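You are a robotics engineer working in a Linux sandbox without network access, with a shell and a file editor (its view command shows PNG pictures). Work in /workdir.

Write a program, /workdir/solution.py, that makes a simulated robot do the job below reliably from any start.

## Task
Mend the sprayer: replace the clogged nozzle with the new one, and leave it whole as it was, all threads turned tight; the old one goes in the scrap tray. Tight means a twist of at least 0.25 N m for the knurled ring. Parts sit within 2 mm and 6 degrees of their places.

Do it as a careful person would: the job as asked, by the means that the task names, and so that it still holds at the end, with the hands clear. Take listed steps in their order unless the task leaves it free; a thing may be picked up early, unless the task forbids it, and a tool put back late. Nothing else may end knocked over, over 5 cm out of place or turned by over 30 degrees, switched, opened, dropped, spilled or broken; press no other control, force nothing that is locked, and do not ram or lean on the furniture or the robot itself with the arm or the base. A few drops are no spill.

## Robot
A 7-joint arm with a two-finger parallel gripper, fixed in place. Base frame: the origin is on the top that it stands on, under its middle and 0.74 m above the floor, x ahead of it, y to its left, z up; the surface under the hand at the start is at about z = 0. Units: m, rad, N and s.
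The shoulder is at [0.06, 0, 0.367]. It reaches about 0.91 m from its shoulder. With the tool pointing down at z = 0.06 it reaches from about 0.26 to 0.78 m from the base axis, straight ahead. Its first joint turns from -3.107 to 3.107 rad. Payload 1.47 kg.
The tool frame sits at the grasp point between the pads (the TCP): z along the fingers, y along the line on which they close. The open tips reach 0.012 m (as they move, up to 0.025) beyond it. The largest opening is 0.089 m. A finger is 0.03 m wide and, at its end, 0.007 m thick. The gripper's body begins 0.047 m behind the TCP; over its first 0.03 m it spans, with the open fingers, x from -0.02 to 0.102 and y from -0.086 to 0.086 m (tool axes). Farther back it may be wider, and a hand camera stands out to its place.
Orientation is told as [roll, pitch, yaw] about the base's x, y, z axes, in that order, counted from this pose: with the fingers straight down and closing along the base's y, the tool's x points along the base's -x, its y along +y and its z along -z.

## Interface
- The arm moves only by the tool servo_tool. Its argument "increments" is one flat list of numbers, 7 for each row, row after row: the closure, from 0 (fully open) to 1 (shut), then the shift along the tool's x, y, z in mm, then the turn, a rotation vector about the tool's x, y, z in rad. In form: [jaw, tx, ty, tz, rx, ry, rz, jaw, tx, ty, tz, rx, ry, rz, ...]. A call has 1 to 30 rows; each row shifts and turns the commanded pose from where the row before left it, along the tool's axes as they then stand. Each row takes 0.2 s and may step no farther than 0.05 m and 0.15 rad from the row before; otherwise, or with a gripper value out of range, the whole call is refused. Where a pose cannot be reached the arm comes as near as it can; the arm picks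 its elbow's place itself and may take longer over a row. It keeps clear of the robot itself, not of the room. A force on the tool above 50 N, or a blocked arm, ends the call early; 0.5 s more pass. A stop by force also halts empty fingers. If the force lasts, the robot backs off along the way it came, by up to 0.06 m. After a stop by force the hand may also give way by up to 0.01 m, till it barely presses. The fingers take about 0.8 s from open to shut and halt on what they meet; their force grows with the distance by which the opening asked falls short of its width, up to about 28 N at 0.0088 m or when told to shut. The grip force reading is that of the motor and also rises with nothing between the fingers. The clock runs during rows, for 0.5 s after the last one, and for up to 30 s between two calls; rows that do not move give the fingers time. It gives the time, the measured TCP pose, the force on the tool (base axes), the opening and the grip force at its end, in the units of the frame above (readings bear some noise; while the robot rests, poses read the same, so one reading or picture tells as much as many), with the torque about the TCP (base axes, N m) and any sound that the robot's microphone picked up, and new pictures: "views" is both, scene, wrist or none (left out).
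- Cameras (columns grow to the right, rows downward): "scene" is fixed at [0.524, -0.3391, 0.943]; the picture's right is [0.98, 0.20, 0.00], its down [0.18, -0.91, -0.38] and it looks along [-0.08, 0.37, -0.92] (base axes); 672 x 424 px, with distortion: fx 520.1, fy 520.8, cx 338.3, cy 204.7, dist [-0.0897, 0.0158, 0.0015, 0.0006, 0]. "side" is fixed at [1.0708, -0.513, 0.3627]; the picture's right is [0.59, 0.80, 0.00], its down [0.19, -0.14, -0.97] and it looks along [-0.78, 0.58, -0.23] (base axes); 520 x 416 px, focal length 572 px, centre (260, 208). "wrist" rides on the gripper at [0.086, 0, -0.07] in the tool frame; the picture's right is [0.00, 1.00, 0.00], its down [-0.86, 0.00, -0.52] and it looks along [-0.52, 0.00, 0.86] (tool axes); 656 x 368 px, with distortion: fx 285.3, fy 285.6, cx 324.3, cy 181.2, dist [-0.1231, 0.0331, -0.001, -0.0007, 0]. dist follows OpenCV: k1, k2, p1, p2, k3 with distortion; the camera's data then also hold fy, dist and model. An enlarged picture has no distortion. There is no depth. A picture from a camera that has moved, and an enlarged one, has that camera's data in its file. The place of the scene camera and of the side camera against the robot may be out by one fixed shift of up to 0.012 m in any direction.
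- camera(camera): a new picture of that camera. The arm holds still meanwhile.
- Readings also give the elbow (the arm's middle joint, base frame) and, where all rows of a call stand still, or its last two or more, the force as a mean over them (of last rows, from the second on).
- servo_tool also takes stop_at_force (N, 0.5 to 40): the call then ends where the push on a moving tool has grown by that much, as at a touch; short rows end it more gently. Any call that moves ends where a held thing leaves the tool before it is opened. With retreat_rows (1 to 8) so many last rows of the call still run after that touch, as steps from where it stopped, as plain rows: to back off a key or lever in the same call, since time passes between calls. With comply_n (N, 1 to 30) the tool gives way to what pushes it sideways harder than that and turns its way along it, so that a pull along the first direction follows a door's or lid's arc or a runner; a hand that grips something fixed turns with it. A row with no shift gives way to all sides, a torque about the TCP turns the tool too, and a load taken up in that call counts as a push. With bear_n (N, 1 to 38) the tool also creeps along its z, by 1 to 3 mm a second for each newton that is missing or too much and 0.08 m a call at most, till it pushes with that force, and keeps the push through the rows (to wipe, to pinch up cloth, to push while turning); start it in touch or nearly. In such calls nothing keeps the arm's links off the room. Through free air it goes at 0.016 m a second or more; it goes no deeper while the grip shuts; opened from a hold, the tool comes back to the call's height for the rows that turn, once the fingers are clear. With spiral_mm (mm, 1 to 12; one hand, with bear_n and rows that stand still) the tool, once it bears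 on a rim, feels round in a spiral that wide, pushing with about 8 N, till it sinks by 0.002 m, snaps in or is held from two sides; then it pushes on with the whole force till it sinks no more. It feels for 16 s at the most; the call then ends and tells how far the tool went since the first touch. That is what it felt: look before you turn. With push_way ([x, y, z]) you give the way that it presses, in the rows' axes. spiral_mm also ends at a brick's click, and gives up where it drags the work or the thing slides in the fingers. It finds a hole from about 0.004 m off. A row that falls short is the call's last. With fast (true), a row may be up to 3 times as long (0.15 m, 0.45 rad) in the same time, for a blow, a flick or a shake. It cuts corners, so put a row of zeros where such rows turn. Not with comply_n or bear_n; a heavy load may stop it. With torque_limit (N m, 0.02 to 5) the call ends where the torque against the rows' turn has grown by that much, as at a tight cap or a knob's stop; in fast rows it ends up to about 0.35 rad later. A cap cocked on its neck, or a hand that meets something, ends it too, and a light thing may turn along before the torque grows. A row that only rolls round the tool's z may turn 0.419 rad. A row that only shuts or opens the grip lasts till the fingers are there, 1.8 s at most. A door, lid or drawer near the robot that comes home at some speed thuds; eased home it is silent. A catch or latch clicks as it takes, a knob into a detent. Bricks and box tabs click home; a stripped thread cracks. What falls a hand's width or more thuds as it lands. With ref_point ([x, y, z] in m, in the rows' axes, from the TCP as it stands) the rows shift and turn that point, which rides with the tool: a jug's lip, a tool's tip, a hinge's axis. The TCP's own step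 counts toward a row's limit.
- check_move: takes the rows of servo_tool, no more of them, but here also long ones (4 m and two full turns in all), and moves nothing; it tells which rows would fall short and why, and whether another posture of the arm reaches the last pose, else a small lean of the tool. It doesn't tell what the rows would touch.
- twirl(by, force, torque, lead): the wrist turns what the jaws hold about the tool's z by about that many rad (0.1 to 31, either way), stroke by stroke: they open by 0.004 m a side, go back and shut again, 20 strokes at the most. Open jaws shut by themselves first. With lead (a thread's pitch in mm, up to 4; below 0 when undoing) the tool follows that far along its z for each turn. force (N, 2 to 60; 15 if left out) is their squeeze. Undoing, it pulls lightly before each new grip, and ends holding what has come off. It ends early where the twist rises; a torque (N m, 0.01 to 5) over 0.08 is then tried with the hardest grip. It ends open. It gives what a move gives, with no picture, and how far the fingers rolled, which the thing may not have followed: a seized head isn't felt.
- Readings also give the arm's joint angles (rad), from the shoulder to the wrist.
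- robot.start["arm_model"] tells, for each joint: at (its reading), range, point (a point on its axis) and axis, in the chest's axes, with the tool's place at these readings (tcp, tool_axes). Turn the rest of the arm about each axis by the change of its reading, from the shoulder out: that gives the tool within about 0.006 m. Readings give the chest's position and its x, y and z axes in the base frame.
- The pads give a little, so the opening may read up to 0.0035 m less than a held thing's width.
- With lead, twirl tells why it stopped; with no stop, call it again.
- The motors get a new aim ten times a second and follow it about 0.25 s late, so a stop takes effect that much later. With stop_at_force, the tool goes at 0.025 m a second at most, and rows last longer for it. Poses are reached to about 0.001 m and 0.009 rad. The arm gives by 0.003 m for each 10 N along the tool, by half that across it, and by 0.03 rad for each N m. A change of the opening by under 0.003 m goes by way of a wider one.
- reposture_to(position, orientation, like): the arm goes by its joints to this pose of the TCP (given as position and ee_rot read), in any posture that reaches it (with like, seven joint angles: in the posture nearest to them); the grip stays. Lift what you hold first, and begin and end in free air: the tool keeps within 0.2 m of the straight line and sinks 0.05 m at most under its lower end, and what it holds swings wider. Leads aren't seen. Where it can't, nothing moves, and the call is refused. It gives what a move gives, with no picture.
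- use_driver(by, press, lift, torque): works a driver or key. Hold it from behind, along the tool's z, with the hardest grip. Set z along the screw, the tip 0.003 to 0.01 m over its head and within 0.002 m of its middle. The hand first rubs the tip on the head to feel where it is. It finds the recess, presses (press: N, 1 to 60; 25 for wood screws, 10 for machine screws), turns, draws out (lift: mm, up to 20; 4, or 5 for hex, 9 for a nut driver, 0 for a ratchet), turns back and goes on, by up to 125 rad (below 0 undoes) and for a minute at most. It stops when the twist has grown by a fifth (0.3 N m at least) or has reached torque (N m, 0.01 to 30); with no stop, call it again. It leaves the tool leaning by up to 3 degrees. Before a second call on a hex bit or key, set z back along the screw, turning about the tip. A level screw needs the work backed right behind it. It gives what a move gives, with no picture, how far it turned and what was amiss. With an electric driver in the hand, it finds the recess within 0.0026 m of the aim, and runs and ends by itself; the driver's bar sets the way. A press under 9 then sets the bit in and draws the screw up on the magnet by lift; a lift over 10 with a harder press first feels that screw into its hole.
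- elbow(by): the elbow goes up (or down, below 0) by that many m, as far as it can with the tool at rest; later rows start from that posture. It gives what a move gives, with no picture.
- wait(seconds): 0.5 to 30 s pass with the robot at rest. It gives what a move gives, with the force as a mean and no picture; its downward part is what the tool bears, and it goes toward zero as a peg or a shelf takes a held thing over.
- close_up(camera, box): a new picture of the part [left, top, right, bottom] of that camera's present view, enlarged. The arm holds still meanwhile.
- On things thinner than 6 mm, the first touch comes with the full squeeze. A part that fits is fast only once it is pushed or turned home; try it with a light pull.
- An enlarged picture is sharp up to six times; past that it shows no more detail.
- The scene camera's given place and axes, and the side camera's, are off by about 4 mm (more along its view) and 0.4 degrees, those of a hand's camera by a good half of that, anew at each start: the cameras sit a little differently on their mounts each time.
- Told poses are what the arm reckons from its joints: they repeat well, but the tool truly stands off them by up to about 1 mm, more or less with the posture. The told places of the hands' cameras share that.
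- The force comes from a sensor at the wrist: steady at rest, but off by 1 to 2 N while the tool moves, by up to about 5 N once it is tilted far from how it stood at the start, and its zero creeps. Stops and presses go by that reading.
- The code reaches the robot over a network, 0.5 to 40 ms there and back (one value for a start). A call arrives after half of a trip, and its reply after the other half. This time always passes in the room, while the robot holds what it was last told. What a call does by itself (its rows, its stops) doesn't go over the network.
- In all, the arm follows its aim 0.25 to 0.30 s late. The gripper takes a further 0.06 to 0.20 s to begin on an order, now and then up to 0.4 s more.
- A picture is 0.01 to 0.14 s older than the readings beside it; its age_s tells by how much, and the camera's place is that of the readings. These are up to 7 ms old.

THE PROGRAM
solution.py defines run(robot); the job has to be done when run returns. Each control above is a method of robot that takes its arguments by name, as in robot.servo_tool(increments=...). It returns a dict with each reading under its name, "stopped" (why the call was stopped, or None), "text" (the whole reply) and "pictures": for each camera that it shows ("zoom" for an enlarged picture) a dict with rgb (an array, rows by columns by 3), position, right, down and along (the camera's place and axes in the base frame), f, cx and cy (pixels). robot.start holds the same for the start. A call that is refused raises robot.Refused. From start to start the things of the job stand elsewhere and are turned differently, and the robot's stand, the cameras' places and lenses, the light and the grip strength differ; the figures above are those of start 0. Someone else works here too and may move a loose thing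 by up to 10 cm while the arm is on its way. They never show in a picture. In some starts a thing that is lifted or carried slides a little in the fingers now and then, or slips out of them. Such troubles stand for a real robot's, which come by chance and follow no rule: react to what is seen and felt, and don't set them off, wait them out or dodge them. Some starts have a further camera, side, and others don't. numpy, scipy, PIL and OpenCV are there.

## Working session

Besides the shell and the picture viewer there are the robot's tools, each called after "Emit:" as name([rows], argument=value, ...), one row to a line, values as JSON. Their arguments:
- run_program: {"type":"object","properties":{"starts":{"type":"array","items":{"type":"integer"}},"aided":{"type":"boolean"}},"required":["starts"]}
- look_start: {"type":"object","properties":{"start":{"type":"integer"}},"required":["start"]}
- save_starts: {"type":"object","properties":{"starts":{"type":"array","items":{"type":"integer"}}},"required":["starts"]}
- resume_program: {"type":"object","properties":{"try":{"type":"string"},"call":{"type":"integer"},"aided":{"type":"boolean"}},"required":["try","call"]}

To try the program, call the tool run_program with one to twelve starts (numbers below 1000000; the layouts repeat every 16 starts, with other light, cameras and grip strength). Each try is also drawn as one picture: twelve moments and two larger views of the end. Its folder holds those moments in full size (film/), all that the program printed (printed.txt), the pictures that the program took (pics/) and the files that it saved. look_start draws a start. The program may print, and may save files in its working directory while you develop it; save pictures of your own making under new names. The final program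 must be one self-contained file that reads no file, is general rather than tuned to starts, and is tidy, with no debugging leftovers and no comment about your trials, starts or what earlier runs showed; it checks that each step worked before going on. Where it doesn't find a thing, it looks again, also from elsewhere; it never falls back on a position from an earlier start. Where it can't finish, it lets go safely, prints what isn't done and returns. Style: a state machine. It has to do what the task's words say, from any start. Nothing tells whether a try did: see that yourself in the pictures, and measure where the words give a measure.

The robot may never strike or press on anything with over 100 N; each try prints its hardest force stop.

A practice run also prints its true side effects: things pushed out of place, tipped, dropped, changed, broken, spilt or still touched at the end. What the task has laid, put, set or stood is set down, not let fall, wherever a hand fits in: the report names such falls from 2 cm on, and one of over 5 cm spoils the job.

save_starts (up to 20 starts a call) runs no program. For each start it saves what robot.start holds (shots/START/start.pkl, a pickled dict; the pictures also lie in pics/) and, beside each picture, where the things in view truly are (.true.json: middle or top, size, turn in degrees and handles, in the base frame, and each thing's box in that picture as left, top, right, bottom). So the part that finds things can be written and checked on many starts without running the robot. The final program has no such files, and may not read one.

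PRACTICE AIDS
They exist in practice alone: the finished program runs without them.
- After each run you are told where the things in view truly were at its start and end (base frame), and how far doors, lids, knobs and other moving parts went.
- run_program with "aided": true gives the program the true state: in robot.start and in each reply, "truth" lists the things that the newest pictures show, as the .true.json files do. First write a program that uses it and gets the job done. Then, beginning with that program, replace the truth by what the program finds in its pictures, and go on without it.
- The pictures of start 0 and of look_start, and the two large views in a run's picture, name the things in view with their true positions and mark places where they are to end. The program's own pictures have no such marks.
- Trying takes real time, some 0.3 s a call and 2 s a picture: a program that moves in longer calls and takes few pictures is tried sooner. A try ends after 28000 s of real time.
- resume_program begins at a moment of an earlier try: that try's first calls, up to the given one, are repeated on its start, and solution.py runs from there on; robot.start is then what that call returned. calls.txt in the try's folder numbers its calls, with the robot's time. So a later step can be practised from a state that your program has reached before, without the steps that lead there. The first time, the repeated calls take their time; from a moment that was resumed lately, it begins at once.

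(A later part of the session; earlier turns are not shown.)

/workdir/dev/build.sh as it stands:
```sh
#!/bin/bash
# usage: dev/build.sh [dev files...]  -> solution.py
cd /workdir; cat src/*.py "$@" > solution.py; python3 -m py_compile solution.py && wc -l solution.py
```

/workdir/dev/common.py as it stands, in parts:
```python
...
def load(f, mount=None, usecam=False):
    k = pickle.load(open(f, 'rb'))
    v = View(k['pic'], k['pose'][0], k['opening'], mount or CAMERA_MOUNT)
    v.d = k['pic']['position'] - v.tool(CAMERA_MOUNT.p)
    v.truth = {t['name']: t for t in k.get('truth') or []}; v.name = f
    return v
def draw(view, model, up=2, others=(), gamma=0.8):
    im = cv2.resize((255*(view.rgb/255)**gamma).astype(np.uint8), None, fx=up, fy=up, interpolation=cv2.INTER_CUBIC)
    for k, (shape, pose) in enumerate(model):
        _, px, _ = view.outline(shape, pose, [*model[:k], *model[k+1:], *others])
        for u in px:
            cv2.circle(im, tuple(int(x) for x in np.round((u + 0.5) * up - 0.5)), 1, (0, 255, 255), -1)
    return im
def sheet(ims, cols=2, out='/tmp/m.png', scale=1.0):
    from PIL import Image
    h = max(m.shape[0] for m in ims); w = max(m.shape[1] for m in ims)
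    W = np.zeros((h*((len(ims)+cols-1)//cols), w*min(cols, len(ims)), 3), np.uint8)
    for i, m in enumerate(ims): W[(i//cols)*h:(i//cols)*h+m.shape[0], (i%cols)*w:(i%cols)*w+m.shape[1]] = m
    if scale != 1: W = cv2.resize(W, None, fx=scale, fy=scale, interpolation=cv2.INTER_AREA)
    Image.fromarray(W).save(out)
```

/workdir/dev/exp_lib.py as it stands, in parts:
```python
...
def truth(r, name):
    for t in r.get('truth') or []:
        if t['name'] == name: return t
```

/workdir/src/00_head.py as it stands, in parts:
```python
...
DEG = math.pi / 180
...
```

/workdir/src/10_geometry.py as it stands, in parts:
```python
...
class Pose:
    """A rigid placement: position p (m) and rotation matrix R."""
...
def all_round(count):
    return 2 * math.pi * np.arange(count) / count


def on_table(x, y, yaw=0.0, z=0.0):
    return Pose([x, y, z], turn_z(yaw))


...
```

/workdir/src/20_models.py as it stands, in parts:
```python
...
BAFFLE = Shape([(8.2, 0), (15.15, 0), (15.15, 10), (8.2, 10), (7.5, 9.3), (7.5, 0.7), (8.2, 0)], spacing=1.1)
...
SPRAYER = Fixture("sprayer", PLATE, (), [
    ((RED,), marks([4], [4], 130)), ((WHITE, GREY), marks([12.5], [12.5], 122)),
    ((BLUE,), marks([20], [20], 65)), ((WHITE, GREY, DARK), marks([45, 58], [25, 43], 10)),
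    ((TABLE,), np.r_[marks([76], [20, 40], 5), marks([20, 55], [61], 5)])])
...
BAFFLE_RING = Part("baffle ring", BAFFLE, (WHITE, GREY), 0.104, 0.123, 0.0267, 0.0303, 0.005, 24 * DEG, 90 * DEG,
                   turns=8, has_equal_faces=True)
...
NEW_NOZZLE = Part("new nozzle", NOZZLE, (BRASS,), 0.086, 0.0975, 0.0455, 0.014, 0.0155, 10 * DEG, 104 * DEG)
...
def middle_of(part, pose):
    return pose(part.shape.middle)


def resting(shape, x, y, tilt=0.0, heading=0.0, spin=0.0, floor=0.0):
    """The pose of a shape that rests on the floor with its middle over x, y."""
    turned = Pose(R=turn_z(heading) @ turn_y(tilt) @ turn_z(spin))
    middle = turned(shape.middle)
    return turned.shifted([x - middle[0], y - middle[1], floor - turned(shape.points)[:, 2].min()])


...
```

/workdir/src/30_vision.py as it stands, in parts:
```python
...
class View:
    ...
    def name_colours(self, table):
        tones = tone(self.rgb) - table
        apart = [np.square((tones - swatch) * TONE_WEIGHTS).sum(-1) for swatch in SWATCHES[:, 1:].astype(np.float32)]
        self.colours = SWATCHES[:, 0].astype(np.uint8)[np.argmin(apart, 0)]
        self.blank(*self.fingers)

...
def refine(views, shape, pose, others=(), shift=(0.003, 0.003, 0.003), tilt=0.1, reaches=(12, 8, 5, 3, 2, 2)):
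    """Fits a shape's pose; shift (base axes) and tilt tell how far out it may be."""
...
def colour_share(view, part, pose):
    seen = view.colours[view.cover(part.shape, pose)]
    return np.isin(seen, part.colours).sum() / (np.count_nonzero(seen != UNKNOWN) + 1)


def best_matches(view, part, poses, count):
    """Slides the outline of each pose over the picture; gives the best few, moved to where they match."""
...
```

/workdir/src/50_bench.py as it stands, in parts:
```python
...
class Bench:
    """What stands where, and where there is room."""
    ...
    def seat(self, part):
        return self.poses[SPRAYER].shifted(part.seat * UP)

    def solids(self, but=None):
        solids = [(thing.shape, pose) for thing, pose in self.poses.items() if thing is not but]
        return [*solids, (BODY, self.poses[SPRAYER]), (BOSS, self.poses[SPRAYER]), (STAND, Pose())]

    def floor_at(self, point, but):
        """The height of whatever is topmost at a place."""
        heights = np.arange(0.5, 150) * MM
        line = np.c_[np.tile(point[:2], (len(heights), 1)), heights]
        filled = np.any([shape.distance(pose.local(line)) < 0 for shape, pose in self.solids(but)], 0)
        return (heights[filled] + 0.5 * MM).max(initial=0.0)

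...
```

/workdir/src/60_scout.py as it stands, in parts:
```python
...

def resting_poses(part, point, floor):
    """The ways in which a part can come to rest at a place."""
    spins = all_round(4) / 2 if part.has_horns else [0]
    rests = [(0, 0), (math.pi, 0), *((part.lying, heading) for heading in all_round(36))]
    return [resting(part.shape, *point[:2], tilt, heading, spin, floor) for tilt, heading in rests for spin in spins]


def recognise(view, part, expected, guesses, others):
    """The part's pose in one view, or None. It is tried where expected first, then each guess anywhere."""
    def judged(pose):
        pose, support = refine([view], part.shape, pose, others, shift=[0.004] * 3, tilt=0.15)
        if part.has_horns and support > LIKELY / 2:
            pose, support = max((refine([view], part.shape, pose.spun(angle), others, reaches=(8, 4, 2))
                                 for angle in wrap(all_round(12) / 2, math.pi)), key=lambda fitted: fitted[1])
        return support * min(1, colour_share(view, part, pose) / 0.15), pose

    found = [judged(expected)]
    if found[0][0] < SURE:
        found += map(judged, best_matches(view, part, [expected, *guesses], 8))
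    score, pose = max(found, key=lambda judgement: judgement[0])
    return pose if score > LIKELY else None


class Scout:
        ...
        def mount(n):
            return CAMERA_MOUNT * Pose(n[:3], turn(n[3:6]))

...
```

```bash
cd /workdir; cat src/70_job.py; cat dev/rec.py dev/watch.py dev/drop.py dev/common.py
```

```text
# ---------------------------------------------------------------- the job

ASIDE, IN_TRAY, ON_SPRAYER = "set aside", "put in the scrap tray", "fitted"
MOVES = [(KNURLED_RING, ASIDE), (AIR_CAP, ASIDE), (BAFFLE_RING, ASIDE), (OLD_NOZZLE, IN_TRAY),
         (NEW_NOZZLE, ON_SPRAYER), (BAFFLE_RING, ON_SPRAYER), (AIR_CAP, ON_SPRAYER), (KNURLED_RING, ON_SPRAYER)]
TIGHT = 0.4
CAP_TOLERANCE = 3 * DEG
STROKE = 4.8
MAX_ATTEMPTS, MAX_TIGHTENINGS, MAX_TWIRLS, MAX_STROKES = 20, 8, 6, 9


class GiveUp(Exception):
    """The job cannot be finished."""


class Job:
    """The state machine; each state does one step and returns the next state.

    survey > calibrate > for each move: (look > grip > lift > carry > fit or put_down > look)
    > tighten > check_top > [turn_cap > tighten > check_top] > check_scrap > finish.
    Trouble leads to recover, and too much of it to abandon.
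    """

    def __init__(self, robot):
        self.mishaps = (Trouble, robot.Refused)
        self.arm, self.bench = Arm(robot), Bench()
        self.camera, self.mover = Camera(robot, self.arm), Mover(self.arm, self.bench)
        self.scout = Scout(self.camera, self.mover)
        self.moves = list(MOVES)
        self.views = []
        self.resume = self.survey
        self.target = self.cap_home = None
        self.cap_lead = 0.0
        self.is_tight = False
        self.attempts = self.tightenings = 0

    @property
    def part(self):
        return self.moves[0][0]

    @property
    def goal(self):
        return self.moves[0][1]

    def run(self):
        state = self.survey
        while state:
            try:
                state = state()
            except self.mishaps as trouble:
                print(f"Trouble: {trouble}.")
                state = self.recover
            except GiveUp as reason:
                print(f"Giving up: {reason}.")
                state = self.abandon

    def count_attempt(self):
        self.attempts += 1
        if self.attempts > MAX_ATTEMPTS:
            raise GiveUp("this step keeps failing")

    def survey(self):
        again = len(self.views) // len(SURVEY_BEARINGS)
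        if again > 3:
            raise GiveUp("the things for the job were not all found")
        self.views += self.scout.survey((0.40, 0.33, 0.48, 0.36)[again], (0, 0.22, -0.22, 0.11)[again])
        self.camera.table = table_tone(self.views)
        self.scout.note_fixtures(self.views, (SPRAYER, SCRAP_TRAY, NOZZLE_BLOCK))
        self.bench.map_table(self.views)
        for part in (OLD_NOZZLE, BAFFLE_RING, AIR_CAP, KNURLED_RING):
            self.bench.poses[part] = self.bench.seat(part)
        sightings = self.scout.sightings(self.views, NEW_NOZZLE)
        if not sightings:
            raise Trouble("the new nozzle is not to be seen")
        self.bench.poses[NEW_NOZZLE] = resting(NOZZLE, *sightings[0][:2])
        return self.calibrate

    def calibrate(self):
        self.scout.calibrate()
        self.scout.note_fixtures(self.views, (SCRAP_TRAY, NOZZLE_BLOCK))
        for part in (OLD_NOZZLE, BAFFLE_RING):
            self.bench.poses[part] = self.bench.seat(part)
        self.cap_home = self.bench.poses[AIR_CAP].yaw
        return self.go_on()

    def go_on(self):
        self.attempts = 0
        self.resume = self.look if self.moves else self.check_scrap if self.is_tight else self.tighten
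        return self.resume

    def look(self):
        """Measures the part of the present move, and goes on to the next move once it is at its goal."""
        if not self.is_at_goal(self.part, self.goal, self.scout.measure(self.part)):
            return self.grip
        self.moves.pop(0)
        return self.go_on()

    def is_at_goal(self, part, goal, pose):
        if goal == ASIDE:
            return length((middle_of(part, pose) - self.bench.seat(part).p)[:2]) > 0.08
        if goal == IN_TRAY:
            inside = self.bench.poses[SCRAP_TRAY].local(middle_of(part, pose))
            return (abs(inside) < [0.07, 0.05, 0.03]).all()
        if part.has_horns and abs(self.cap_error(pose)) > CAP_TOLERANCE:
            return False
        off = pose.p - self.bench.seat(part).p
        slack = 3 * MM if part is KNURLED_RING else 1.5 * MM
        return length(off[:2]) < 1.5 * MM and abs(off[2]) < slack and pose.tilt < 4 * DEG

    def cap_error(self, pose):
        return wrap(pose.yaw - self.cap_home, math.pi)

    def reach_round(self, part, options):
        """Brings the open fingers round the part by the best of the grips, and sees that it is still there."""
        options = [(cost + risk, hand, hold.width + room, hold) for cost, hand, hold in options
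                   for room, risk in ((FINGER_ROOM, 0), (TIGHT_ROOM, 0.6))]
        hand, hold = self.mover.travel_to_best(options, behind, but=part)
        if self.arm.feel(hand, 6):
            raise Trouble(f"something is in the way of the {part.name}")
        self.arm.settle(hand)
        hold.pose = self.arm.pose.inverse() * self.bench.poses[part]
        seen = self.scout.between_fingers(hold)
        if seen is None or length(middle_of(part, seen) - middle_of(part, hold.pose)) > 4 * MM:
            raise Trouble(f"the {part.name} has moved")
        return hold

    def close_on(self, hold):
        self.arm.open_to(0)
        if not self.arm.is_holding or (hold.is_straight and abs(self.arm.opening - hold.width) > 4 * MM):
            raise Trouble(f"the fingers missed the {hold.part.name}")
        hold.pose.p[1] -= middle_of(hold.part, hold.pose)[1]

    def grip(self):
        self.count_attempt()
        pose = self.bench.poses[self.part]
        off = pose.p - self.bench.seat(self.part).p
        if self.part is KNURLED_RING and length(off[:2]) < 3 * MM and abs(off[2] + 3 * MM) < 6 * MM:
            return self.unscrew
        hold = self.reach_round(self.part, grips(self.part, pose))
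        self.close_on(hold)
        self.mover.take(hold)
        return self.lift

    def reach_round_ring(self):
        on_axis = self.bench.poses[SPRAYER].shifted(self.bench.poses[KNURLED_RING].p[2] * UP)
        return self.reach_round(KNURLED_RING, straight_grips(KNURLED_RING, on_axis))

    def turn_ring_back(self, hold, angle):
        """One stroke up the thread, with a light pull, so that the ring does not jam at the thread's end."""
        ring = self.bench.poses[KNURLED_RING].p
        axis = reach_of(self.bench.poses[SPRAYER].p), bearing_of(self.bench.poses[SPRAYER].p)
        height, rise = ring[2] + KNURLED_RING.grip, THREAD_PITCH * angle / (2 * math.pi)
        self.arm.follow([np.array([*axis, height, 0, 0, -angle / 2])])
        self.close_on(hold)
        self.arm.follow([np.array([*axis, height + 1.5 * MM, 0, 0, -angle / 2]),
                         np.array([*axis, height + 1.5 * MM + rise, 0, 0, angle / 2])])
        ring[2] = min(ring[2] + rise, KNURLED_RING.seat)

    def unscrew(self):
        hold = self.reach_round_ring()
        for _ in range(MAX_STROKES):
            self.turn_ring_back(hold, STROKE)
            if not self.arm.feel(self.arm.aim.shifted(8 * MM * UP), 7, 0.0015):
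                self.mover.take(hold)
                return self.lift
            self.arm.open_to(hold.width + FINGER_ROOM)
        raise Trouble("the knurled ring does not come off")

    def lift(self):
        if self.arm.feel(above(self.arm.aim), 12):
            self.mover.let_go()
            raise Trouble(f"the {self.part.name} is caught")
        return self.carry

    def carry(self):
        """Takes the part over its goal, or over a free spot if it must be gripped afresh first."""
        hold = self.mover.hold
        can_fit = self.goal == ON_SPRAYER and hold.is_straight
        if can_fit:
            options = self.seatings(hold)
        elif self.goal == IN_TRAY:
            tray = self.scout.follow_tray()
            options = [(cost + 10 * length(spot), hand) for spot in marks([0, 25, 45], [0], TRAY_FLOOR / MM)
                       for cost, hand in placings(hold, tray * Pose(spot))]
        else:
            options = self.parkings(hold)
        self.take_over(options)
        self.check_hold(hold)
        return self.fit if can_fit else self.put_down

    def seatings(self, hold):
        """Ways to fit the held part, as (cost, hand); the cap had best not even change ends."""
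        part, seat = hold.part, self.bench.seat(hold.part)
        if part.has_horns:
            seat = seat.spun(self.cap_home - seat.yaw)
        return [(angle * part.has_horns, seat.spun(angle) * hold.pose.inverse()) for angle in all_round(part.turns)]

    def parkings(self, hold):
        return placings(hold, self.bench.free_spot(for_turning=lean_of(hold.pose.inverse()) > 31 * DEG))

    def take_over(self, options):
        opening = self.mover.hold.width + FINGER_ROOM
        self.target, _ = self.mover.travel_to_best([(cost, hand, opening, None) for cost, hand in options], above)

    def check_hold(self, hold):
        seen = self.scout.between_fingers(hold)
        if seen is None:
            if hold.is_straight:
                raise Trouble(f"the {hold.part.name} is not seen in the fingers")
            return
        moved = length(middle_of(hold.part, seen) - middle_of(hold.part, hold.pose))
        turned = length(turn_of(hold.pose.R.T @ seen.R)[:3 if hold.part.has_horns else 2])
        if moved > 3 * MM or turned > 4 * DEG:
            hold.pose = seen
            raise Trouble(f"the {hold.part.name} has slid in the fingers")

    def fit(self):
        part, seated = self.part, self.target

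        def foot():
            return (self.arm.pose * self.mover.hold.pose).p[2]

        at_mouth = seated.shifted((part.mouth - part.seat + 4 * MM) * UP)
        if not self.arm.feel(at_mouth, 5):
            self.arm.settle(at_mouth)
            self.arm.feel(seated.shifted(-2 * MM * UP), 4, 0.002)
        if foot() > part.seat + 1.5 * MM:
            self.arm.bear(6, comply_n=1)
        if foot() > part.mouth:
            self.arm.bear(8, spiral_mm=3)
        if foot() > part.mouth:
            raise Trouble(f"the {part.name} does not go on")
        self.mover.let_go()
        return self.look

    def put_down(self):
        if self.arm.feel(self.target.shifted(0.012 * UP), 5):
            self.bench.mark_taken(self.target.p)
            raise Trouble("something is in the way")
        self.arm.feel(self.target.shifted(-0.008 * UP), 2.5, 0.0012)
        self.mover.let_go()
        return self.look

    def leave_ring(self):
        self.bench.poses[KNURLED_RING].p[2] = self.arm.pose.p[2] - KNURLED_RING.grip
        self.arm.open_to(LOOK_OPENING)
        self.mover.back_off()

    def tighten(self):
        self.resume = self.check_top
        self.tightenings += 1
        self.reach_round_ring()
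        for _ in range(MAX_TWIRLS):
            reason = self.arm.screw_down(TIGHT)
            if reason:
                self.is_tight = "torque asked" in reason
                break
        self.leave_ring()
        return self.check_top

    def check_top(self):
        """The ring must be tight and right down, and must not have dragged the cap round."""
        is_down = abs(self.scout.measure(KNURLED_RING).p[2] - RING_HOME) < 1.5 * MM
        cap_error = self.cap_error(self.scout.measure(AIR_CAP))
        if self.is_tight and is_down and abs(cap_error) < CAP_TOLERANCE:
            return self.go_on()
        was_tight, self.is_tight = self.is_tight, False
        if self.tightenings >= MAX_TIGHTENINGS:
            raise GiveUp("the ring would not tighten with the cap straight")
        if not was_tight:
            return self.tighten
        if not is_down:
            self.moves = [(KNURLED_RING, ASIDE), (AIR_CAP, ON_SPRAYER), (KNURLED_RING, ON_SPRAYER)]
            return self.go_on()
        self.cap_lead = float(np.clip(self.cap_lead - cap_error, -15 * DEG, 15 * DEG)) * (self.tightenings > 1)
        return self.turn_cap

    def turn_cap(self):
        """Slackens the ring and turns the cap back, a little further by what tightening will drag it."""
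        self.turn_ring_back(self.reach_round_ring(), STROKE / 2)
        self.leave_ring()
        pose = self.scout.measure(AIR_CAP)
        angle = self.cap_lead - self.cap_error(pose)
        options = [option for option in straight_grips(AIR_CAP, pose.shifted(4.5 * MM * UP))
                   if is_comfortable(option[1].spun(-angle))]
        hold = self.reach_round(AIR_CAP, options)
        self.close_on(hold)
        self.mover.take(hold)
        self.arm.go(self.arm.aim.spun(-angle))
        self.mover.let_go()
        return self.tighten

    def check_scrap(self):
        self.scout.follow_tray()
        if self.is_at_goal(OLD_NOZZLE, IN_TRAY, self.scout.measure(OLD_NOZZLE)):
            return self.finish
        self.moves = [(OLD_NOZZLE, IN_TRAY)]
        return self.go_on()

    def finish(self):
        self.mover.rise()
        print("The sprayer is mended.")

    def recover(self):
        """Draws the hand back. A part that it still holds is set down; any other is looked for afresh."""
        self.count_attempt()
        hold = self.mover.hold
        if hold and self.arm.is_holding and self.moves:
            hold.is_straight = False
            self.mover.rise(by=0.03)
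            return self.carry
        if hold:
            under = self.arm.pose.p
            self.bench.poses[hold.part] = resting(hold.part.shape, *under[:2], floor=self.bench.floor_at(under, None))
            self.mover.hold = None
        self.mover.clear_out()
        return self.resume

    def abandon(self):
        """Sets down what the hand holds, draws the hand back and tells what is left undone."""
        if self.mover.hold and self.arm.is_holding:
            with contextlib.suppress(*self.mishaps):
                self.take_over(self.parkings(self.mover.hold))
            with contextlib.suppress(*self.mishaps):
                self.arm.feel(Pose([*self.arm.aim.p[:2], 0.02], self.arm.aim.R), 2.5, 0.002)
        with contextlib.suppress(*self.mishaps):
            self.mover.clear_out()
            self.mover.rise()
        for part, goal in self.moves:
            print(f"Not done: the {part.name} is still to be {goal}.")
        if not self.is_tight:
            print("Not done: the knurled ring is still to be tightened, with the air cap straight.")


def run(robot):
    Job(robot).run()


import pickle, sys, time, traceback
np.set_printoptions(precision=4, suppress=True, linewidth=200)
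class Recorder:
    """dev only: logs calls, keeps pictures with readings and truth"""
    def __init__(s, robot):
        s._r = robot; s.start = robot.start; s.Refused = robot.Refused; s.last = robot.start; s.n = 0; s.k = 0; s.truth = {}; s.tag = ''
        s.note(robot.start)
    def note(s, r):
        for t in r.get('truth') or []: s.truth.setdefault(t['name'], {}).update(t)
    def __getattr__(s, name):
        def call(**k):
            r = getattr(s._r, name)(**k); s.k += 1; s.note(r)
            if name in ('camera', 'close_up'):
                p = list(r['pictures'].values())[0]
                pickle.dump(dict(pic=p, pose=(s.last['position'], s.last['ee_rot']), opening=s.last['opening'], truth=r.get('truth'), tag=s.tag), open('v%03d.pkl' % s.n, 'wb'))
                print('      #%d pic v%03d %s' % (s.k, s.n, s.tag)); s.n += 1
            elif name == 'check_move':
                if 'would fall short' in r: print('      #%d short' % s.k, str(r['would fall short'])[:150])
            else:
                s.last = r; o = {a: b for a, b in k.items() if a != 'increments'}
                print('      #%d %s%s %s t%.0f p%s r%s F%s T%s op %s/%s j%s %s %s %s' % (s.k, name[:5], len(k.get('increments', [])) // 7 or '', o or '', r['time_s'], r['position'], r['ee_rot'], r['contact_force'], r['wrist_torque'][2], r['opening'], r['finger_force'], [round(j, 1) for j in r['joint angles']], r.get('fingers rolled', ''), r['stopped'] or '', r.get('sound', '')))
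            return r
        return call
def logged(main):
    def run(robot):
        out = sys.stdout; sys.stdout = open('log.txt', 'w', buffering=1)
        try: main(Recorder(robot))
        except Exception: traceback.print_exc(file=sys.stdout); out.write(traceback.format_exc()[-600:])
        sys.stdout.close(); sys.stdout = out
        L = [l for l in open('log.txt') if l.startswith('!')]
        print(''.join(l[:90].rstrip() + '\n' for l in L if 'slipped out' not in l)[-900:])
    return run


def _tr(robot, name):
    t = robot.truth.get(name) or {}
    return t.get('centre'), t.get('yaw'), t.get('tilt')
def _wrap_states(robot):
    for name in 'survey calibrate look grip lift carry fit put_down tighten check_top turn_cap check_scrap finish recover unscrew abandon'.split():
        def deco(f, name=name):
            @functools.wraps(f)
            def g(self):
                robot.tag = name + ' ' + (self.part.name if self.moves else ''); t0 = time.process_time(); robot.left = len(self.moves)
                print('==', robot.tag, self.moves[0][1] if self.moves else '', 'call', robot.k)
                try: return f(self)
                except Exception as e:
                    print('! #%d %s: %r' % (robot.k, robot.tag, e)); raise
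            return g
        if hasattr(Job, name): setattr(Job, name, deco(getattr(Job, name)))
    u0 = Arm.untwist
    def untwist(self):
        j = self.reply['joint angles']; u0(self); print('! #%d untwist j3 %.1f -> %.1f' % (robot.k, j[2], self.reply['joint angles'][2]))
    Arm.untwist = untwist
    m0 = Scout.measure
    def measure(self, part):
        p = m0(self, part); c, yaw, tilt = _tr(robot, part.name)
        err = ((middle_of(part, p) - c) * 1000).round(1) if c else None
        print('   measured', part.name, (p.p * 1000).round(1), 'tilt %.1f yaw %.1f' % (p.tilt / DEG, p.yaw / DEG), 'err', err, 'true', yaw, tilt)
        if not os.path.exists('mount.pkl'): pickle.dump((self.camera.mount.p, self.camera.mount.R, self.camera.table), open('mount.pkl', 'wb'))
        return p
    Scout.measure = measure
    b0 = Scout.between_fingers
    def between(self, hold):
        p = b0(self, hold); c, yaw, tilt = _tr(robot, hold.part.name)
        if p is None: print('! #%d not seen between fingers' % robot.k); return p
        m = middle_of(hold.part, hold.pose)
        print('   in hand: expected', (m * 1000).round(1), 'seen off', ((middle_of(hold.part, p) - m) * 1000).round(1), (turn_of(p.R @ hold.pose.R.T) / DEG).round(1), 'true off', ((self.arm.pose.local(c) - m) * 1000).round(1) if c else None)
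        return p
    Scout.between_fingers = between
    global recognise
    r0 = recognise
    def recognise(view, part, expected, guesses, others):
        t0 = time.process_time(); p = r0(view, part, expected, guesses, others)
        print('   recognise', part.name, p and 'sup %.2f col %.2f tilt %.0f' % (refine([view], part.shape, p, others, reaches=(2,))[1], colour_share(view, part, p), p.tilt / DEG), '%.1fs' % (time.process_time() - t0))
        return p
import os
@logged
def run(robot):
    _wrap_states(robot)
    job = Job(robot); job.run()
    print('! end: moves left', len(job.moves), 'tight', job.is_tight, 'tightenings', job.tightenings, 'pics', robot.n)

# dev only: lets go of parts at random moments, to practise the recoveries
DROP_P = 0.75
_servo0 = Recorder.__getattr__
def _getattr(s, name):
    call = _servo0(s, name)
    if name != 'servo_tool': return call
    if 'rng' not in s.__dict__:
        s.rng = np.random.default_rng(int(abs(sum(s.start['position']) + s.start['pictures']['scene']['position'].sum()) * 1e5) + DROP_SEED); s.seen = {}; s.drops = 0
    def servo(**k):
        state = s.tag.split(' ')[0]; rows = np.reshape(k['increments'], (-1, 7))
        holding = s.last['opening'] > 0.005 and s.last['finger_force'] > 5 and rows[0, 0] == 1
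        if holding and state in ('lift', 'carry', 'fit') and len(rows) > 3:
            key = (s.tag.split(' ', 1)[1], s.left)
            if key not in s.seen:
                s.seen[key] = s.rng.choice(['lift', 'carry', 'carry', 'fit']) if s.rng.random() < DROP_P else None
            if s.seen[key] == state:
                s.seen[key] = None; s.drops += 1
                n = int(s.rng.integers(len(rows) // 3, len(rows))) if state != 'fit' else 1
                o = 1 - (s.last['opening'] + 0.012) / 0.089
                k = dict(increments=np.ravel(rows[:n]).tolist()); r = call(**k)
                call(increments=[o, 0, 0, 0, 0, 0, 0] * 2); r = call(increments=[1, 0, 0, 0, 0, 0, 0] * 3)
                print('! #%d DROP %s at %s' % (s.k, s.tag, r['position'])); return r
        return call(**k)
    return servo
Recorder.__getattr__ = _getattr
DROP_SEED = 1
import glob, pickle, sys, os
import numpy as np
np.set_printoptions(precision=2, suppress=True, linewidth=200)
for _f in sorted(glob.glob('/workdir/src/*.py')):
    exec(compile(open(_f).read(), _f, 'exec'))
def load(f, mount=None, usecam=False):
    k = pickle.load(open(f, 'rb'))
    v = View(k['pic'], k['pose'][0], k['opening'], mount or CAMERA_MOUNT)
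    v.d = k['pic']['position'] - v.tool(CAMERA_MOUNT.p)
    v.truth = {t['name']: t for t in k.get('truth') or []}; v.name = f
    return v
def draw(view, model, up=2, others=(), gamma=0.8):
    im = cv2.resize((255*(view.rgb/255)**gamma).astype(np.uint8), None, fx=up, fy=up, interpolation=cv2.INTER_CUBIC)
    for k, (shape, pose) in enumerate(model):
        _, px, _ = view.outline(shape, pose, [*model[:k], *model[k+1:], *others])
        for u in px:
            cv2.circle(im, tuple(int(x) for x in np.round((u + 0.5) * up - 0.5)), 1, (0, 255, 255), -1)
    return im
def sheet(ims, cols=2, out='/tmp/m.png', scale=1.0):
    from PIL import Image
    h = max(m.shape[0] for m in ims); w = max(m.shape[1] for m in ims)
    W = np.zeros((h*((len(ims)+cols-1)//cols), w*min(cols, len(ims)), 3), np.uint8)
    for i, m in enumerate(ims): W[(i//cols)*h:(i//cols)*h+m.shape[0], (i%cols)*w:(i%cols)*w+m.shape[1]] = m
    if scale != 1: W = cv2.resize(W, None, fx=scale, fy=scale, interpolation=cv2.INTER_AREA)
    Image.fromarray(W).save(out)
```

```bash
cd /workdir; grep -n "pic v05[5-9]\|pic v06[0-3]" runs/027_start40/log.txt | cut -c1-120; grep -n "^!" runs/027_start40/log.txt | head -12 | cut -c1-160; nproc; cat > /tmp/t1.py <<'E'
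exec(open('/workdir/dev/common.py').read())
p,R,table = pickle.load(open('/workdir/runs/027_start40/mount.pkl','rb'))
ims=[]
for n in (57,60,61):
    v=load('/workdir/runs/027_start40/v%03d.pkl'%n, Pose(p,R)); v.name_colours(table)
    print({k:(t.get('centre'),t.get('tilt'),t.get('yaw')) for k,t in v.truth.items()})
    ims.append(draw(v,[],up=1))
sheet(ims,2)
E
python3 /tmp/t1.py
```

```text
348:      #262 pic v055 grip baffle ring
356:      #267 pic v056 carry baffle ring
372:      #276 pic v057 look baffle ring
376:      #279 pic v058 look baffle ring
379:      #283 pic v059 look baffle ring
382:      #286 pic v060 look baffle ring
385:      #289 pic v061 look baffle ring
388:      #292 pic v062 look baffle ring
393:      #296 pic v063 look baffle ring
19:! #16 untwist j3 -0.6 -> -0.0
33:! #29 untwist j3 0.5 -> 0.1
65:! #54 DROP carry knurled ring at [0.2114, -0.2707, 0.1961]
66:! #54 carry knurled ring: Trouble('the part slipped out of the fingers')
75:! #60 untwist j3 -0.6 -> 0.0
145:! #112 DROP carry baffle ring at [0.3402, -0.3, 0.138]
146:! #112 carry baffle ring: Trouble('the part slipped out of the fingers')
159:! #122 untwist j3 0.9 -> -0.0
227:! #172 DROP carry new nozzle at [0.3364, -0.2289, 0.1906]
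228:! #172 carry new nozzle: Trouble('the part slipped out of the fingers')
363:! #270 DROP fit baffle ring at [0.2825, -0.1767, 0.1871]
364:! #270 fit baffle ring: Trouble('the part slipped out of the fingers')
2
{'new nozzle': ([0.283, -0.177, 0.107], 0, -164.0), 'baffle ring': ([0.281, -0.177, 0.121], 22, -39.0), 'air cap': ([0.341, -0.061, 0.013], 0, 9.0), 'knurled ring': ([0.224, -0.296, 0.016], 0, -142.0), 'clogged nozzle': ([0.453, -0.404, 0.025], 0, 59.0), 'scrap tray': ([0.453, -0.403, 0.014], 0, -45.0), 'nozzle block': ([0.424, -0.24, 0.009], 0, -45.0), 'leaflet': ([0.558, -0.093, 0.133], 0, -59.0)}
{'new nozzle': ([0.283, -0.177, 0.107], 0, -164.0), 'baffle ring': ([0.281, -0.177, 0.121], 22, -39.0), 'air cap': ([0.341, -0.061, 0.013], 0, 9.0), 'knurled ring': ([0.224, -0.296, 0.016], 0, -142.0), 'clogged nozzle': ([0.453, -0.404, 0.025], 0, 59.0), 'scrap tray': ([0.453, -0.403, 0.014], 0, -45.0), 'nozzle block': ([0.424, -0.24, 0.009], 0, -45.0), 'leaflet': ([0.558, -0.093, 0.133], 0, -59.0)}
{'new nozzle': ([0.283, -0.177, 0.107], 0, -164.0), 'baffle ring': ([0.281, -0.177, 0.121], 22, -39.0), 'air cap': ([0.341, -0.061, 0.013], 0, 9.0), 'knurled ring': ([0.224, -0.296, 0.016], 0, -142.0), 'clogged nozzle': ([0.453, -0.404, 0.025], 0, 59.0), 'scrap tray': ([0.453, -0.403, 0.014], 0, -45.0), 'nozzle block': ([0.424, -0.24, 0.009], 0, -45.0), 'leaflet': ([0.558, -0.093, 0.133], 0, -59.0)}
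```

View /tmp/m.png

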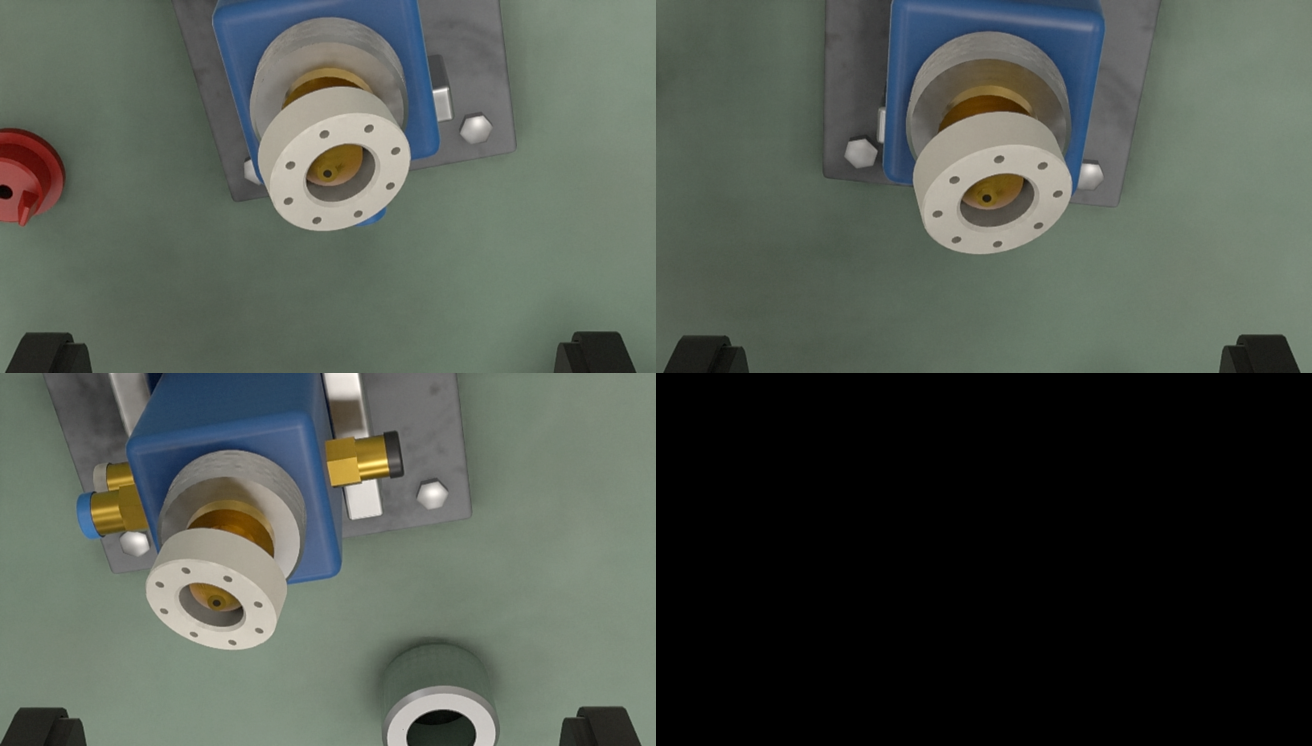

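```bash
cd /workdir; python3 - <<'E'
import re
f='src/60_scout.py'; s=open(f).read()
old=s[s.index('def resting_poses'):s.index('def recognise')]
new='''def resting_poses(part, point, floor):
    """The ways in which a part can come to rest at a place: standing, lying, or leaning on something."""
    spins = all_round(4) / 2 if part.has_horns else [0]
    rests = [(0, 0), (math.pi, 0), *((part.lying, heading) for heading in all_round(36)),
             *itertools.product(np.array([20, 40, 62, 130, 155]) * DEG, all_round(12))]
    return [resting(part.shape, *point[:2], tilt, heading, spin, floor) for tilt, heading in rests for spin in spins]


'''
s=s.replace(old,new).replace("[expected, *guesses], 8))","[expected, *guesses], 12))")
open(f,'w').write(s)
E
cat > /tmp/t1.py <<'E'
exec(open('/workdir/dev/common.py').read())
import time
p,R,table = pickle.load(open('/workdir/runs/027_start40/mount.pkl','rb'))
ims=[]
b=Bench(); b.poses[SPRAYER]=on_table(0.283,-0.177,-45*DEG); b.poses[NEW_NOZZLE]=b.seat(NEW_NOZZLE)
for n in (57,60,61,62):
    v=load('/workdir/runs/027_start40/v%03d.pkl'%n, Pose(p,R)); v.name_colours(table)
    part=BAFFLE_RING
    for expected in (resting(BAFFLE,0.2825,-0.1767,floor=b.floor_at(np.array([.2825,-.1767,0]),part)), b.seat(part)):
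        point=middle_of(part,expected)
        g=resting_poses(part,point,b.floor_at(point,part))+[b.seat(part)]
        t=time.time(); q=recognise(v,part,expected,g,b.solids(part))
        print(n, q and (middle_of(part,q)*1000,q.tilt/DEG, refine([v],part.shape,q,b.solids(part),reaches=(2,))[1]), time.time()-t)
    ims.append(draw(v,[(BAFFLE,q)] if q else [],up=1))
sheet(ims,2)
E
python3 /tmp/t1.py
```

```text
57 None 0.33385276794433594
57 None 0.33172011375427246
60 None 0.34396815299987793
60 None 0.3484528064727783
61 None 0.3659205436706543
61 None 0.3642313480377197
62 None 0.1635603904724121
62 None 0.16223883628845215
```

```bash
cd /workdir; cat > /tmp/t1.py <<'E'
exec(open('/workdir/dev/common.py').read())
import time
p,R,table = pickle.load(open('/workdir/runs/027_start40/mount.pkl','rb'))
ims=[]
b=Bench(); b.poses[SPRAYER]=on_table(0.283,-0.177,-45*DEG); b.poses[NEW_NOZZLE]=b.seat(NEW_NOZZLE)
for n in (57,60,61):
    v=load('/workdir/runs/027_start40/v%03d.pkl'%n, Pose(p,R)); v.name_colours(table)
    part=BAFFLE_RING; others=b.solids(part)
    point=np.array([.2825,-.1767,0.12]); print('floor',b.floor_at(point,part))
    g=resting_poses(part,point,b.floor_at(point,part))+[b.seat(part)]
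    best=[]
    for q in best_matches(v,part,g,12):
        q2,s=refine([v],part.shape,q,others,shift=[0.004]*3,tilt=0.15)
        print(n, middle_of(part,q)*1000, round(q.tilt/DEG), '->', middle_of(part,q2)*1000, round(q2.tilt/DEG), round(s,2), round(colour_share(v,part,q2),2))
        best.append((s,q2))
    ims.append(draw(v,[(BAFFLE,max(best,key=lambda a:a[0])[1])],up=1))
sheet(ims,2)
E
python3 /tmp/t1.py
```

```text
floor 0.129
57 [ 287.07 -184.73  139.93] 155 -> [ 287.39 -184.05  138.97] 152 0.3 0.81
57 [ 286.17 -184.69  138.87] 20 -> [ 287.02 -183.67  137.77] 27 0.3 0.82
57 [ 279.45 -172.33  109.  ] 0 -> [ 279.67 -172.66  110.34] 1 0.24 0.88
57 [ 285.8  -184.05  134.  ] 0 -> [ 286.49 -183.05  132.78] 1 0.27 0.81
57 [ 287.69 -185.67  138.87] 20 -> [ 287.49 -185.73  137.17] 18 0.25 0.79
57 [ 285.8  -184.05  134.  ] 180 -> [ 286.44 -183.04  132.77] 179 0.27 0.81
57 [ 288.85 -187.47  139.93] 155 -> [ 288.5  -185.46  137.76] 153 0.27 0.81
57 [ 286.62 -185.39  138.87] 20 -> [ 287.28 -184.49  138.55] 24 0.3 0.82
57 [ 288.31 -185.26  138.87] 20 -> [ 286.75 -185.02  136.65] 19 0.27 0.77
57 [ 287.97 -186.11  139.93] 155 -> [ 286.77 -185.37  137.12] 159 0.28 0.77
57 [ 286.9  -185.83  139.93] 155 -> [ 286.79 -186.18  140.13] 153 0.32 0.81
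57 [ 287.69 -185.67  138.87] 20 -> [ 287.89 -184.69  138.02] 14 0.22 0.78
floor 0.129
60 [ 289.6  -183.55  139.93] 155 -> [ 289.37 -184.08  138.91] 152 0.25 0.81
60 [ 289.16 -183.19  138.87] 20 -> [ 288.88 -183.16  137.54] 27 0.22 0.81
60 [ 278.25 -174.15  109.  ] 0 -> [ 278.97 -174.9   110.5 ] 9 0.25 0.85
60 [ 289.07 -183.06  134.  ] 180 -> [ 288.71 -182.62  133.35] 172 0.26 0.77
60 [ 289.07 -183.06  134.  ] 0 -> [ 288.74 -182.48  133.17] 8 0.26 0.77
60 [ 288.28 -184.3   138.87] 20 -> [ 288.4  -184.18  138.17] 24 0.27 0.81
60 [ 290.85 -183.63  138.87] 20 -> [ 291.41 -184.12  137.61] 15 0.27 0.76
60 [ 289.78 -184.59  139.93] 155 -> [ 289.   -185.03  139.4 ] 155 0.27 0.8
60 [ 292.75 -183.39  139.93] 155 -> [ 291.06 -183.25  138.13] 152 0.18 0.73
60 [ 289.78 -184.59  139.93] 155 -> [ 289.71 -184.76  138.18] 154 0.25 0.8
60 [ 289.16 -184.1   139.93] 155 -> [ 289.   -184.94  139.55] 154 0.22 0.72
60 [ 312.49 -185.38  144.13] 90 -> [ 312.58 -185.94  143.84] 94 0.47 0.45
floor 0.129
61 [ 292.61 -172.26  139.93] 155 -> [ 293.03 -173.2   139.72] 153 0.31 0.81
61 [ 292.01 -172.49  138.87] 20 -> [ 292.23 -173.31  138.4 ] 27 0.3 0.82
61 [ 277.48 -178.54  109.  ] 0 -> [ 277.87 -177.94  109.8 ] 4 0.2 0.83
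61 [ 291.38 -173.22  134.  ] 0 -> [ 291.27 -173.07  133.28] 6 0.22 0.78
61 [ 291.38 -173.22  134.  ] 180 -> [ 291.24 -173.07  133.29] 174 0.22 0.78
61 [ 292.82 -172.    138.87] 20 -> [ 293.38 -173.86  138.66] 22 0.28 0.79
61 [ 293.41 -171.78  139.93] 155 -> [ 293.72 -173.76  139.61] 156 0.3 0.79
61 [ 292.82 -172.    138.87] 20 -> [ 293.64 -171.39  138.14] 20 0.25 0.8
61 [ 293.41 -171.78  139.93] 155 -> [ 293.8  -170.99  139.25] 157 0.27 0.81
61 [ 294.55 -172.85  138.87] 20 -> [ 294.17 -171.43  138.2 ] 18 0.24 0.79
61 [ 293.62 -171.52  138.87] 20 -> [ 294.73 -173.07  138.91] 18 0.22 0.78
61 [ 295.01 -170.82  139.93] 155 -> [ 295.23 -172.34  140.09] 159 0.2 0.78
```

```bash
cd /workdir; python3 - <<'E'
f='src/60_scout.py'; s=open(f).read()
old=s[s.index('def resting_poses'):s.index('def recognise')]
new='''def resting_poses(part, point, floor):
    """The ways in which a part can come to rest at a place: standing, lying, or leaning on what is there."""
    spins = all_round(4) / 2 if part.has_horns else [0]
    rests = [(0, 0, floor), (math.pi, 0, floor), *((part.lying, heading, floor) for heading in all_round(36))]
    rests += itertools.product(np.array([20, 40, 62, 130, 155]) * DEG, all_round(12), [max(0, floor - 0.015)])
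    return [resting(part.shape, *point[:2], tilt, heading, spin, z) for tilt, heading, z in rests for spin in spins]


'''
s=s.replace(old,new)
open(f,'w').write(s)
E
cat > /tmp/t1.py <<'E'
exec(open('/workdir/dev/common.py').read())
import time
p,R,table = pickle.load(open('/workdir/runs/027_start40/mount.pkl','rb'))
ims=[]
b=Bench(); b.poses[SPRAYER]=on_table(0.283,-0.177,-45*DEG); b.poses[NEW_NOZZLE]=b.seat(NEW_NOZZLE)
for n in (57,60,61,62):
    v=load('/workdir/runs/027_start40/v%03d.pkl'%n, Pose(p,R)); v.name_colours(table)
    part=BAFFLE_RING
    for expected in (resting(BAFFLE,0.2825,-0.1767,floor=b.floor_at(np.array([.2825,-.1767,0]),part)), b.seat(part)):
        point=middle_of(part,expected)
        g=resting_poses(part,point,b.floor_at(point,part))+[b.seat(part)]
        t=time.time(); q=recognise(v,part,expected,g,b.solids(part))
        print(n, q and (middle_of(part,q)*1000,q.tilt/DEG, refine([v],part.shape,q,b.solids(part),reaches=(2,))[1]), time.time()-t)
    ims.append(draw(v,[(BAFFLE,q)] if q else [],up=1))
sheet(ims,2)
E
python3 /tmp/t1.py
```

```text
57 (array([ 281.63, -176.66,  120.75]), 23.215313464324424, np.float64(0.7867790856202597)) 0.3386247158050537
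57 (array([ 281.63, -176.66,  120.75]), 23.215313464324424, np.float64(0.7867790856202597)) 0.3374800682067871
60 (array([ 281.54, -176.88,  120.98]), 23.230774282344456, np.float64(0.7755913006166911)) 0.34200620651245117
60 (array([ 281.54, -176.88,  120.98]), 23.230774282344456, np.float64(0.7755913006166911)) 0.3410167694091797
61 (array([ 281.36, -176.7 ,  120.64]), 23.020007539967143, np.float64(0.7717792942783888)) 0.3494701385498047
61 (array([ 281.36, -176.7 ,  120.64]), 23.020007539967143, np.float64(0.7717792942783888)) 0.3512859344482422
62 None 0.15471744537353516
62 None 0.1553936004638672
```

```bash
cd /workdir; dev/build.sh dev/rec.py dev/watch.py
```

```text
1701 solution.py
```

Emit:
run_program(starts=[48,51], aided=true)

```text
start 48: the program ran to its end; ended at 638 s after 356 calls; force stops 0; side effects: none; picture: runs/030_start48/film.png
truly, at the start (base frame, m): new nozzle middle [0.487, -0.02, 0.021], turned -143.0 degrees; air cap middle [0.325, 0.025, 0.127], turned 0.0 degrees; knurled ring middle [0.325, 0.025, 0.106], turned 0.0 degrees; clogged nozzle middle [0.325, 0.025, 0.107], turned 0.0 degrees; scrap tray top [0.605, -0.015, 0.004], turned 0.0 degrees; leaflet middle [0.365, 0.284, 0.133], turned -6.0 degrees; nozzle block middle [0.47, 0.08, 0.009], turned 0.0 degrees; scrap tray middle [0.605, -0.015, 0.014], turned 0.0 degrees
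truly, at the end (base frame, m): new nozzle middle [0.325, 0.025, 0.107], turned -129.0 degrees; air cap middle [0.325, 0.025, 0.127], turned 1.0 degrees; knurled ring middle [0.325, 0.025, 0.106], turned 33.0 degrees; clogged nozzle middle [0.602, -0.015, 0.025], turned 11.0 degrees; scrap tray top [0.605, -0.015, 0.004], turned 0.0 degrees; scrap tray middle [0.605, -0.015, 0.014], turned 0.0 degrees; nozzle block middle [0.47, 0.08, 0.009], turned 0.0 degrees; leaflet middle [0.365, 0.284, 0.133], turned -6.0 degrees
! #18 untwist j3 -0.5 -> -0.1
! #27 untwist j3 0.4 -> 0.0
! #91 untwist j3 -0.4 -> -0.0
! #129 untwist j3 0.4 -> 0.0
! #157 untwist j3 -0.8 -> -0.0
! #208 untwist j3 -0.4 -> 0.0
! #289 untwist j3 0.5 -> 0.0
! end: moves left 0 tight True tightenings 1 pics 70

start 51: the program ran to its end; ended at 670 s after 387 calls; force stops 0; side effects: none; picture: runs/030_start51/film.png
truly, at the start (base frame, m): new nozzle middle [0.527, 0.25, 0.021], turned 156.0 degrees; air cap middle [0.375, 0.125, 0.127], turned 0.0 degrees; knurled ring middle [0.375, 0.125, 0.106], turned 0.0 degrees; scrap tray top [0.655, 0.085, 0.004], turned 0.0 degrees; scrap tray middle [0.655, 0.085, 0.014], turned 0.0 degrees; nozzle block middle [0.52, 0.18, 0.009], turned 0.0 degrees
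truly, at the end (base frame, m): new nozzle middle [0.375, 0.125, 0.107], turned 150.0 degrees; air cap middle [0.374, 0.125, 0.127], turned -1.0 degrees; knurled ring middle [0.375, 0.125, 0.106], turned 50.0 degrees; clogged nozzle middle [0.655, 0.085, 0.025], turned -30.0 degrees; scrap tray top [0.655, 0.085, 0.004], turned 0.0 degrees; scrap tray middle [0.655, 0.085, 0.014], turned 0.0 degrees; nozzle block middle [0.52, 0.18, 0.009], turned 0.0 degrees
! #14 untwist j3 2.4 -> 0.0
! #195 untwist j3 -0.5 -> 0.0
! #255 carry air cap: Trouble('the air cap has slid in the fingers')
! #282 untwist j3 0.5 -> 0.0
! #284 carry air cap: Trouble('the air cap has slid in the fingers')
! end: moves left 0 tight True tightenings 1 pics 80
```

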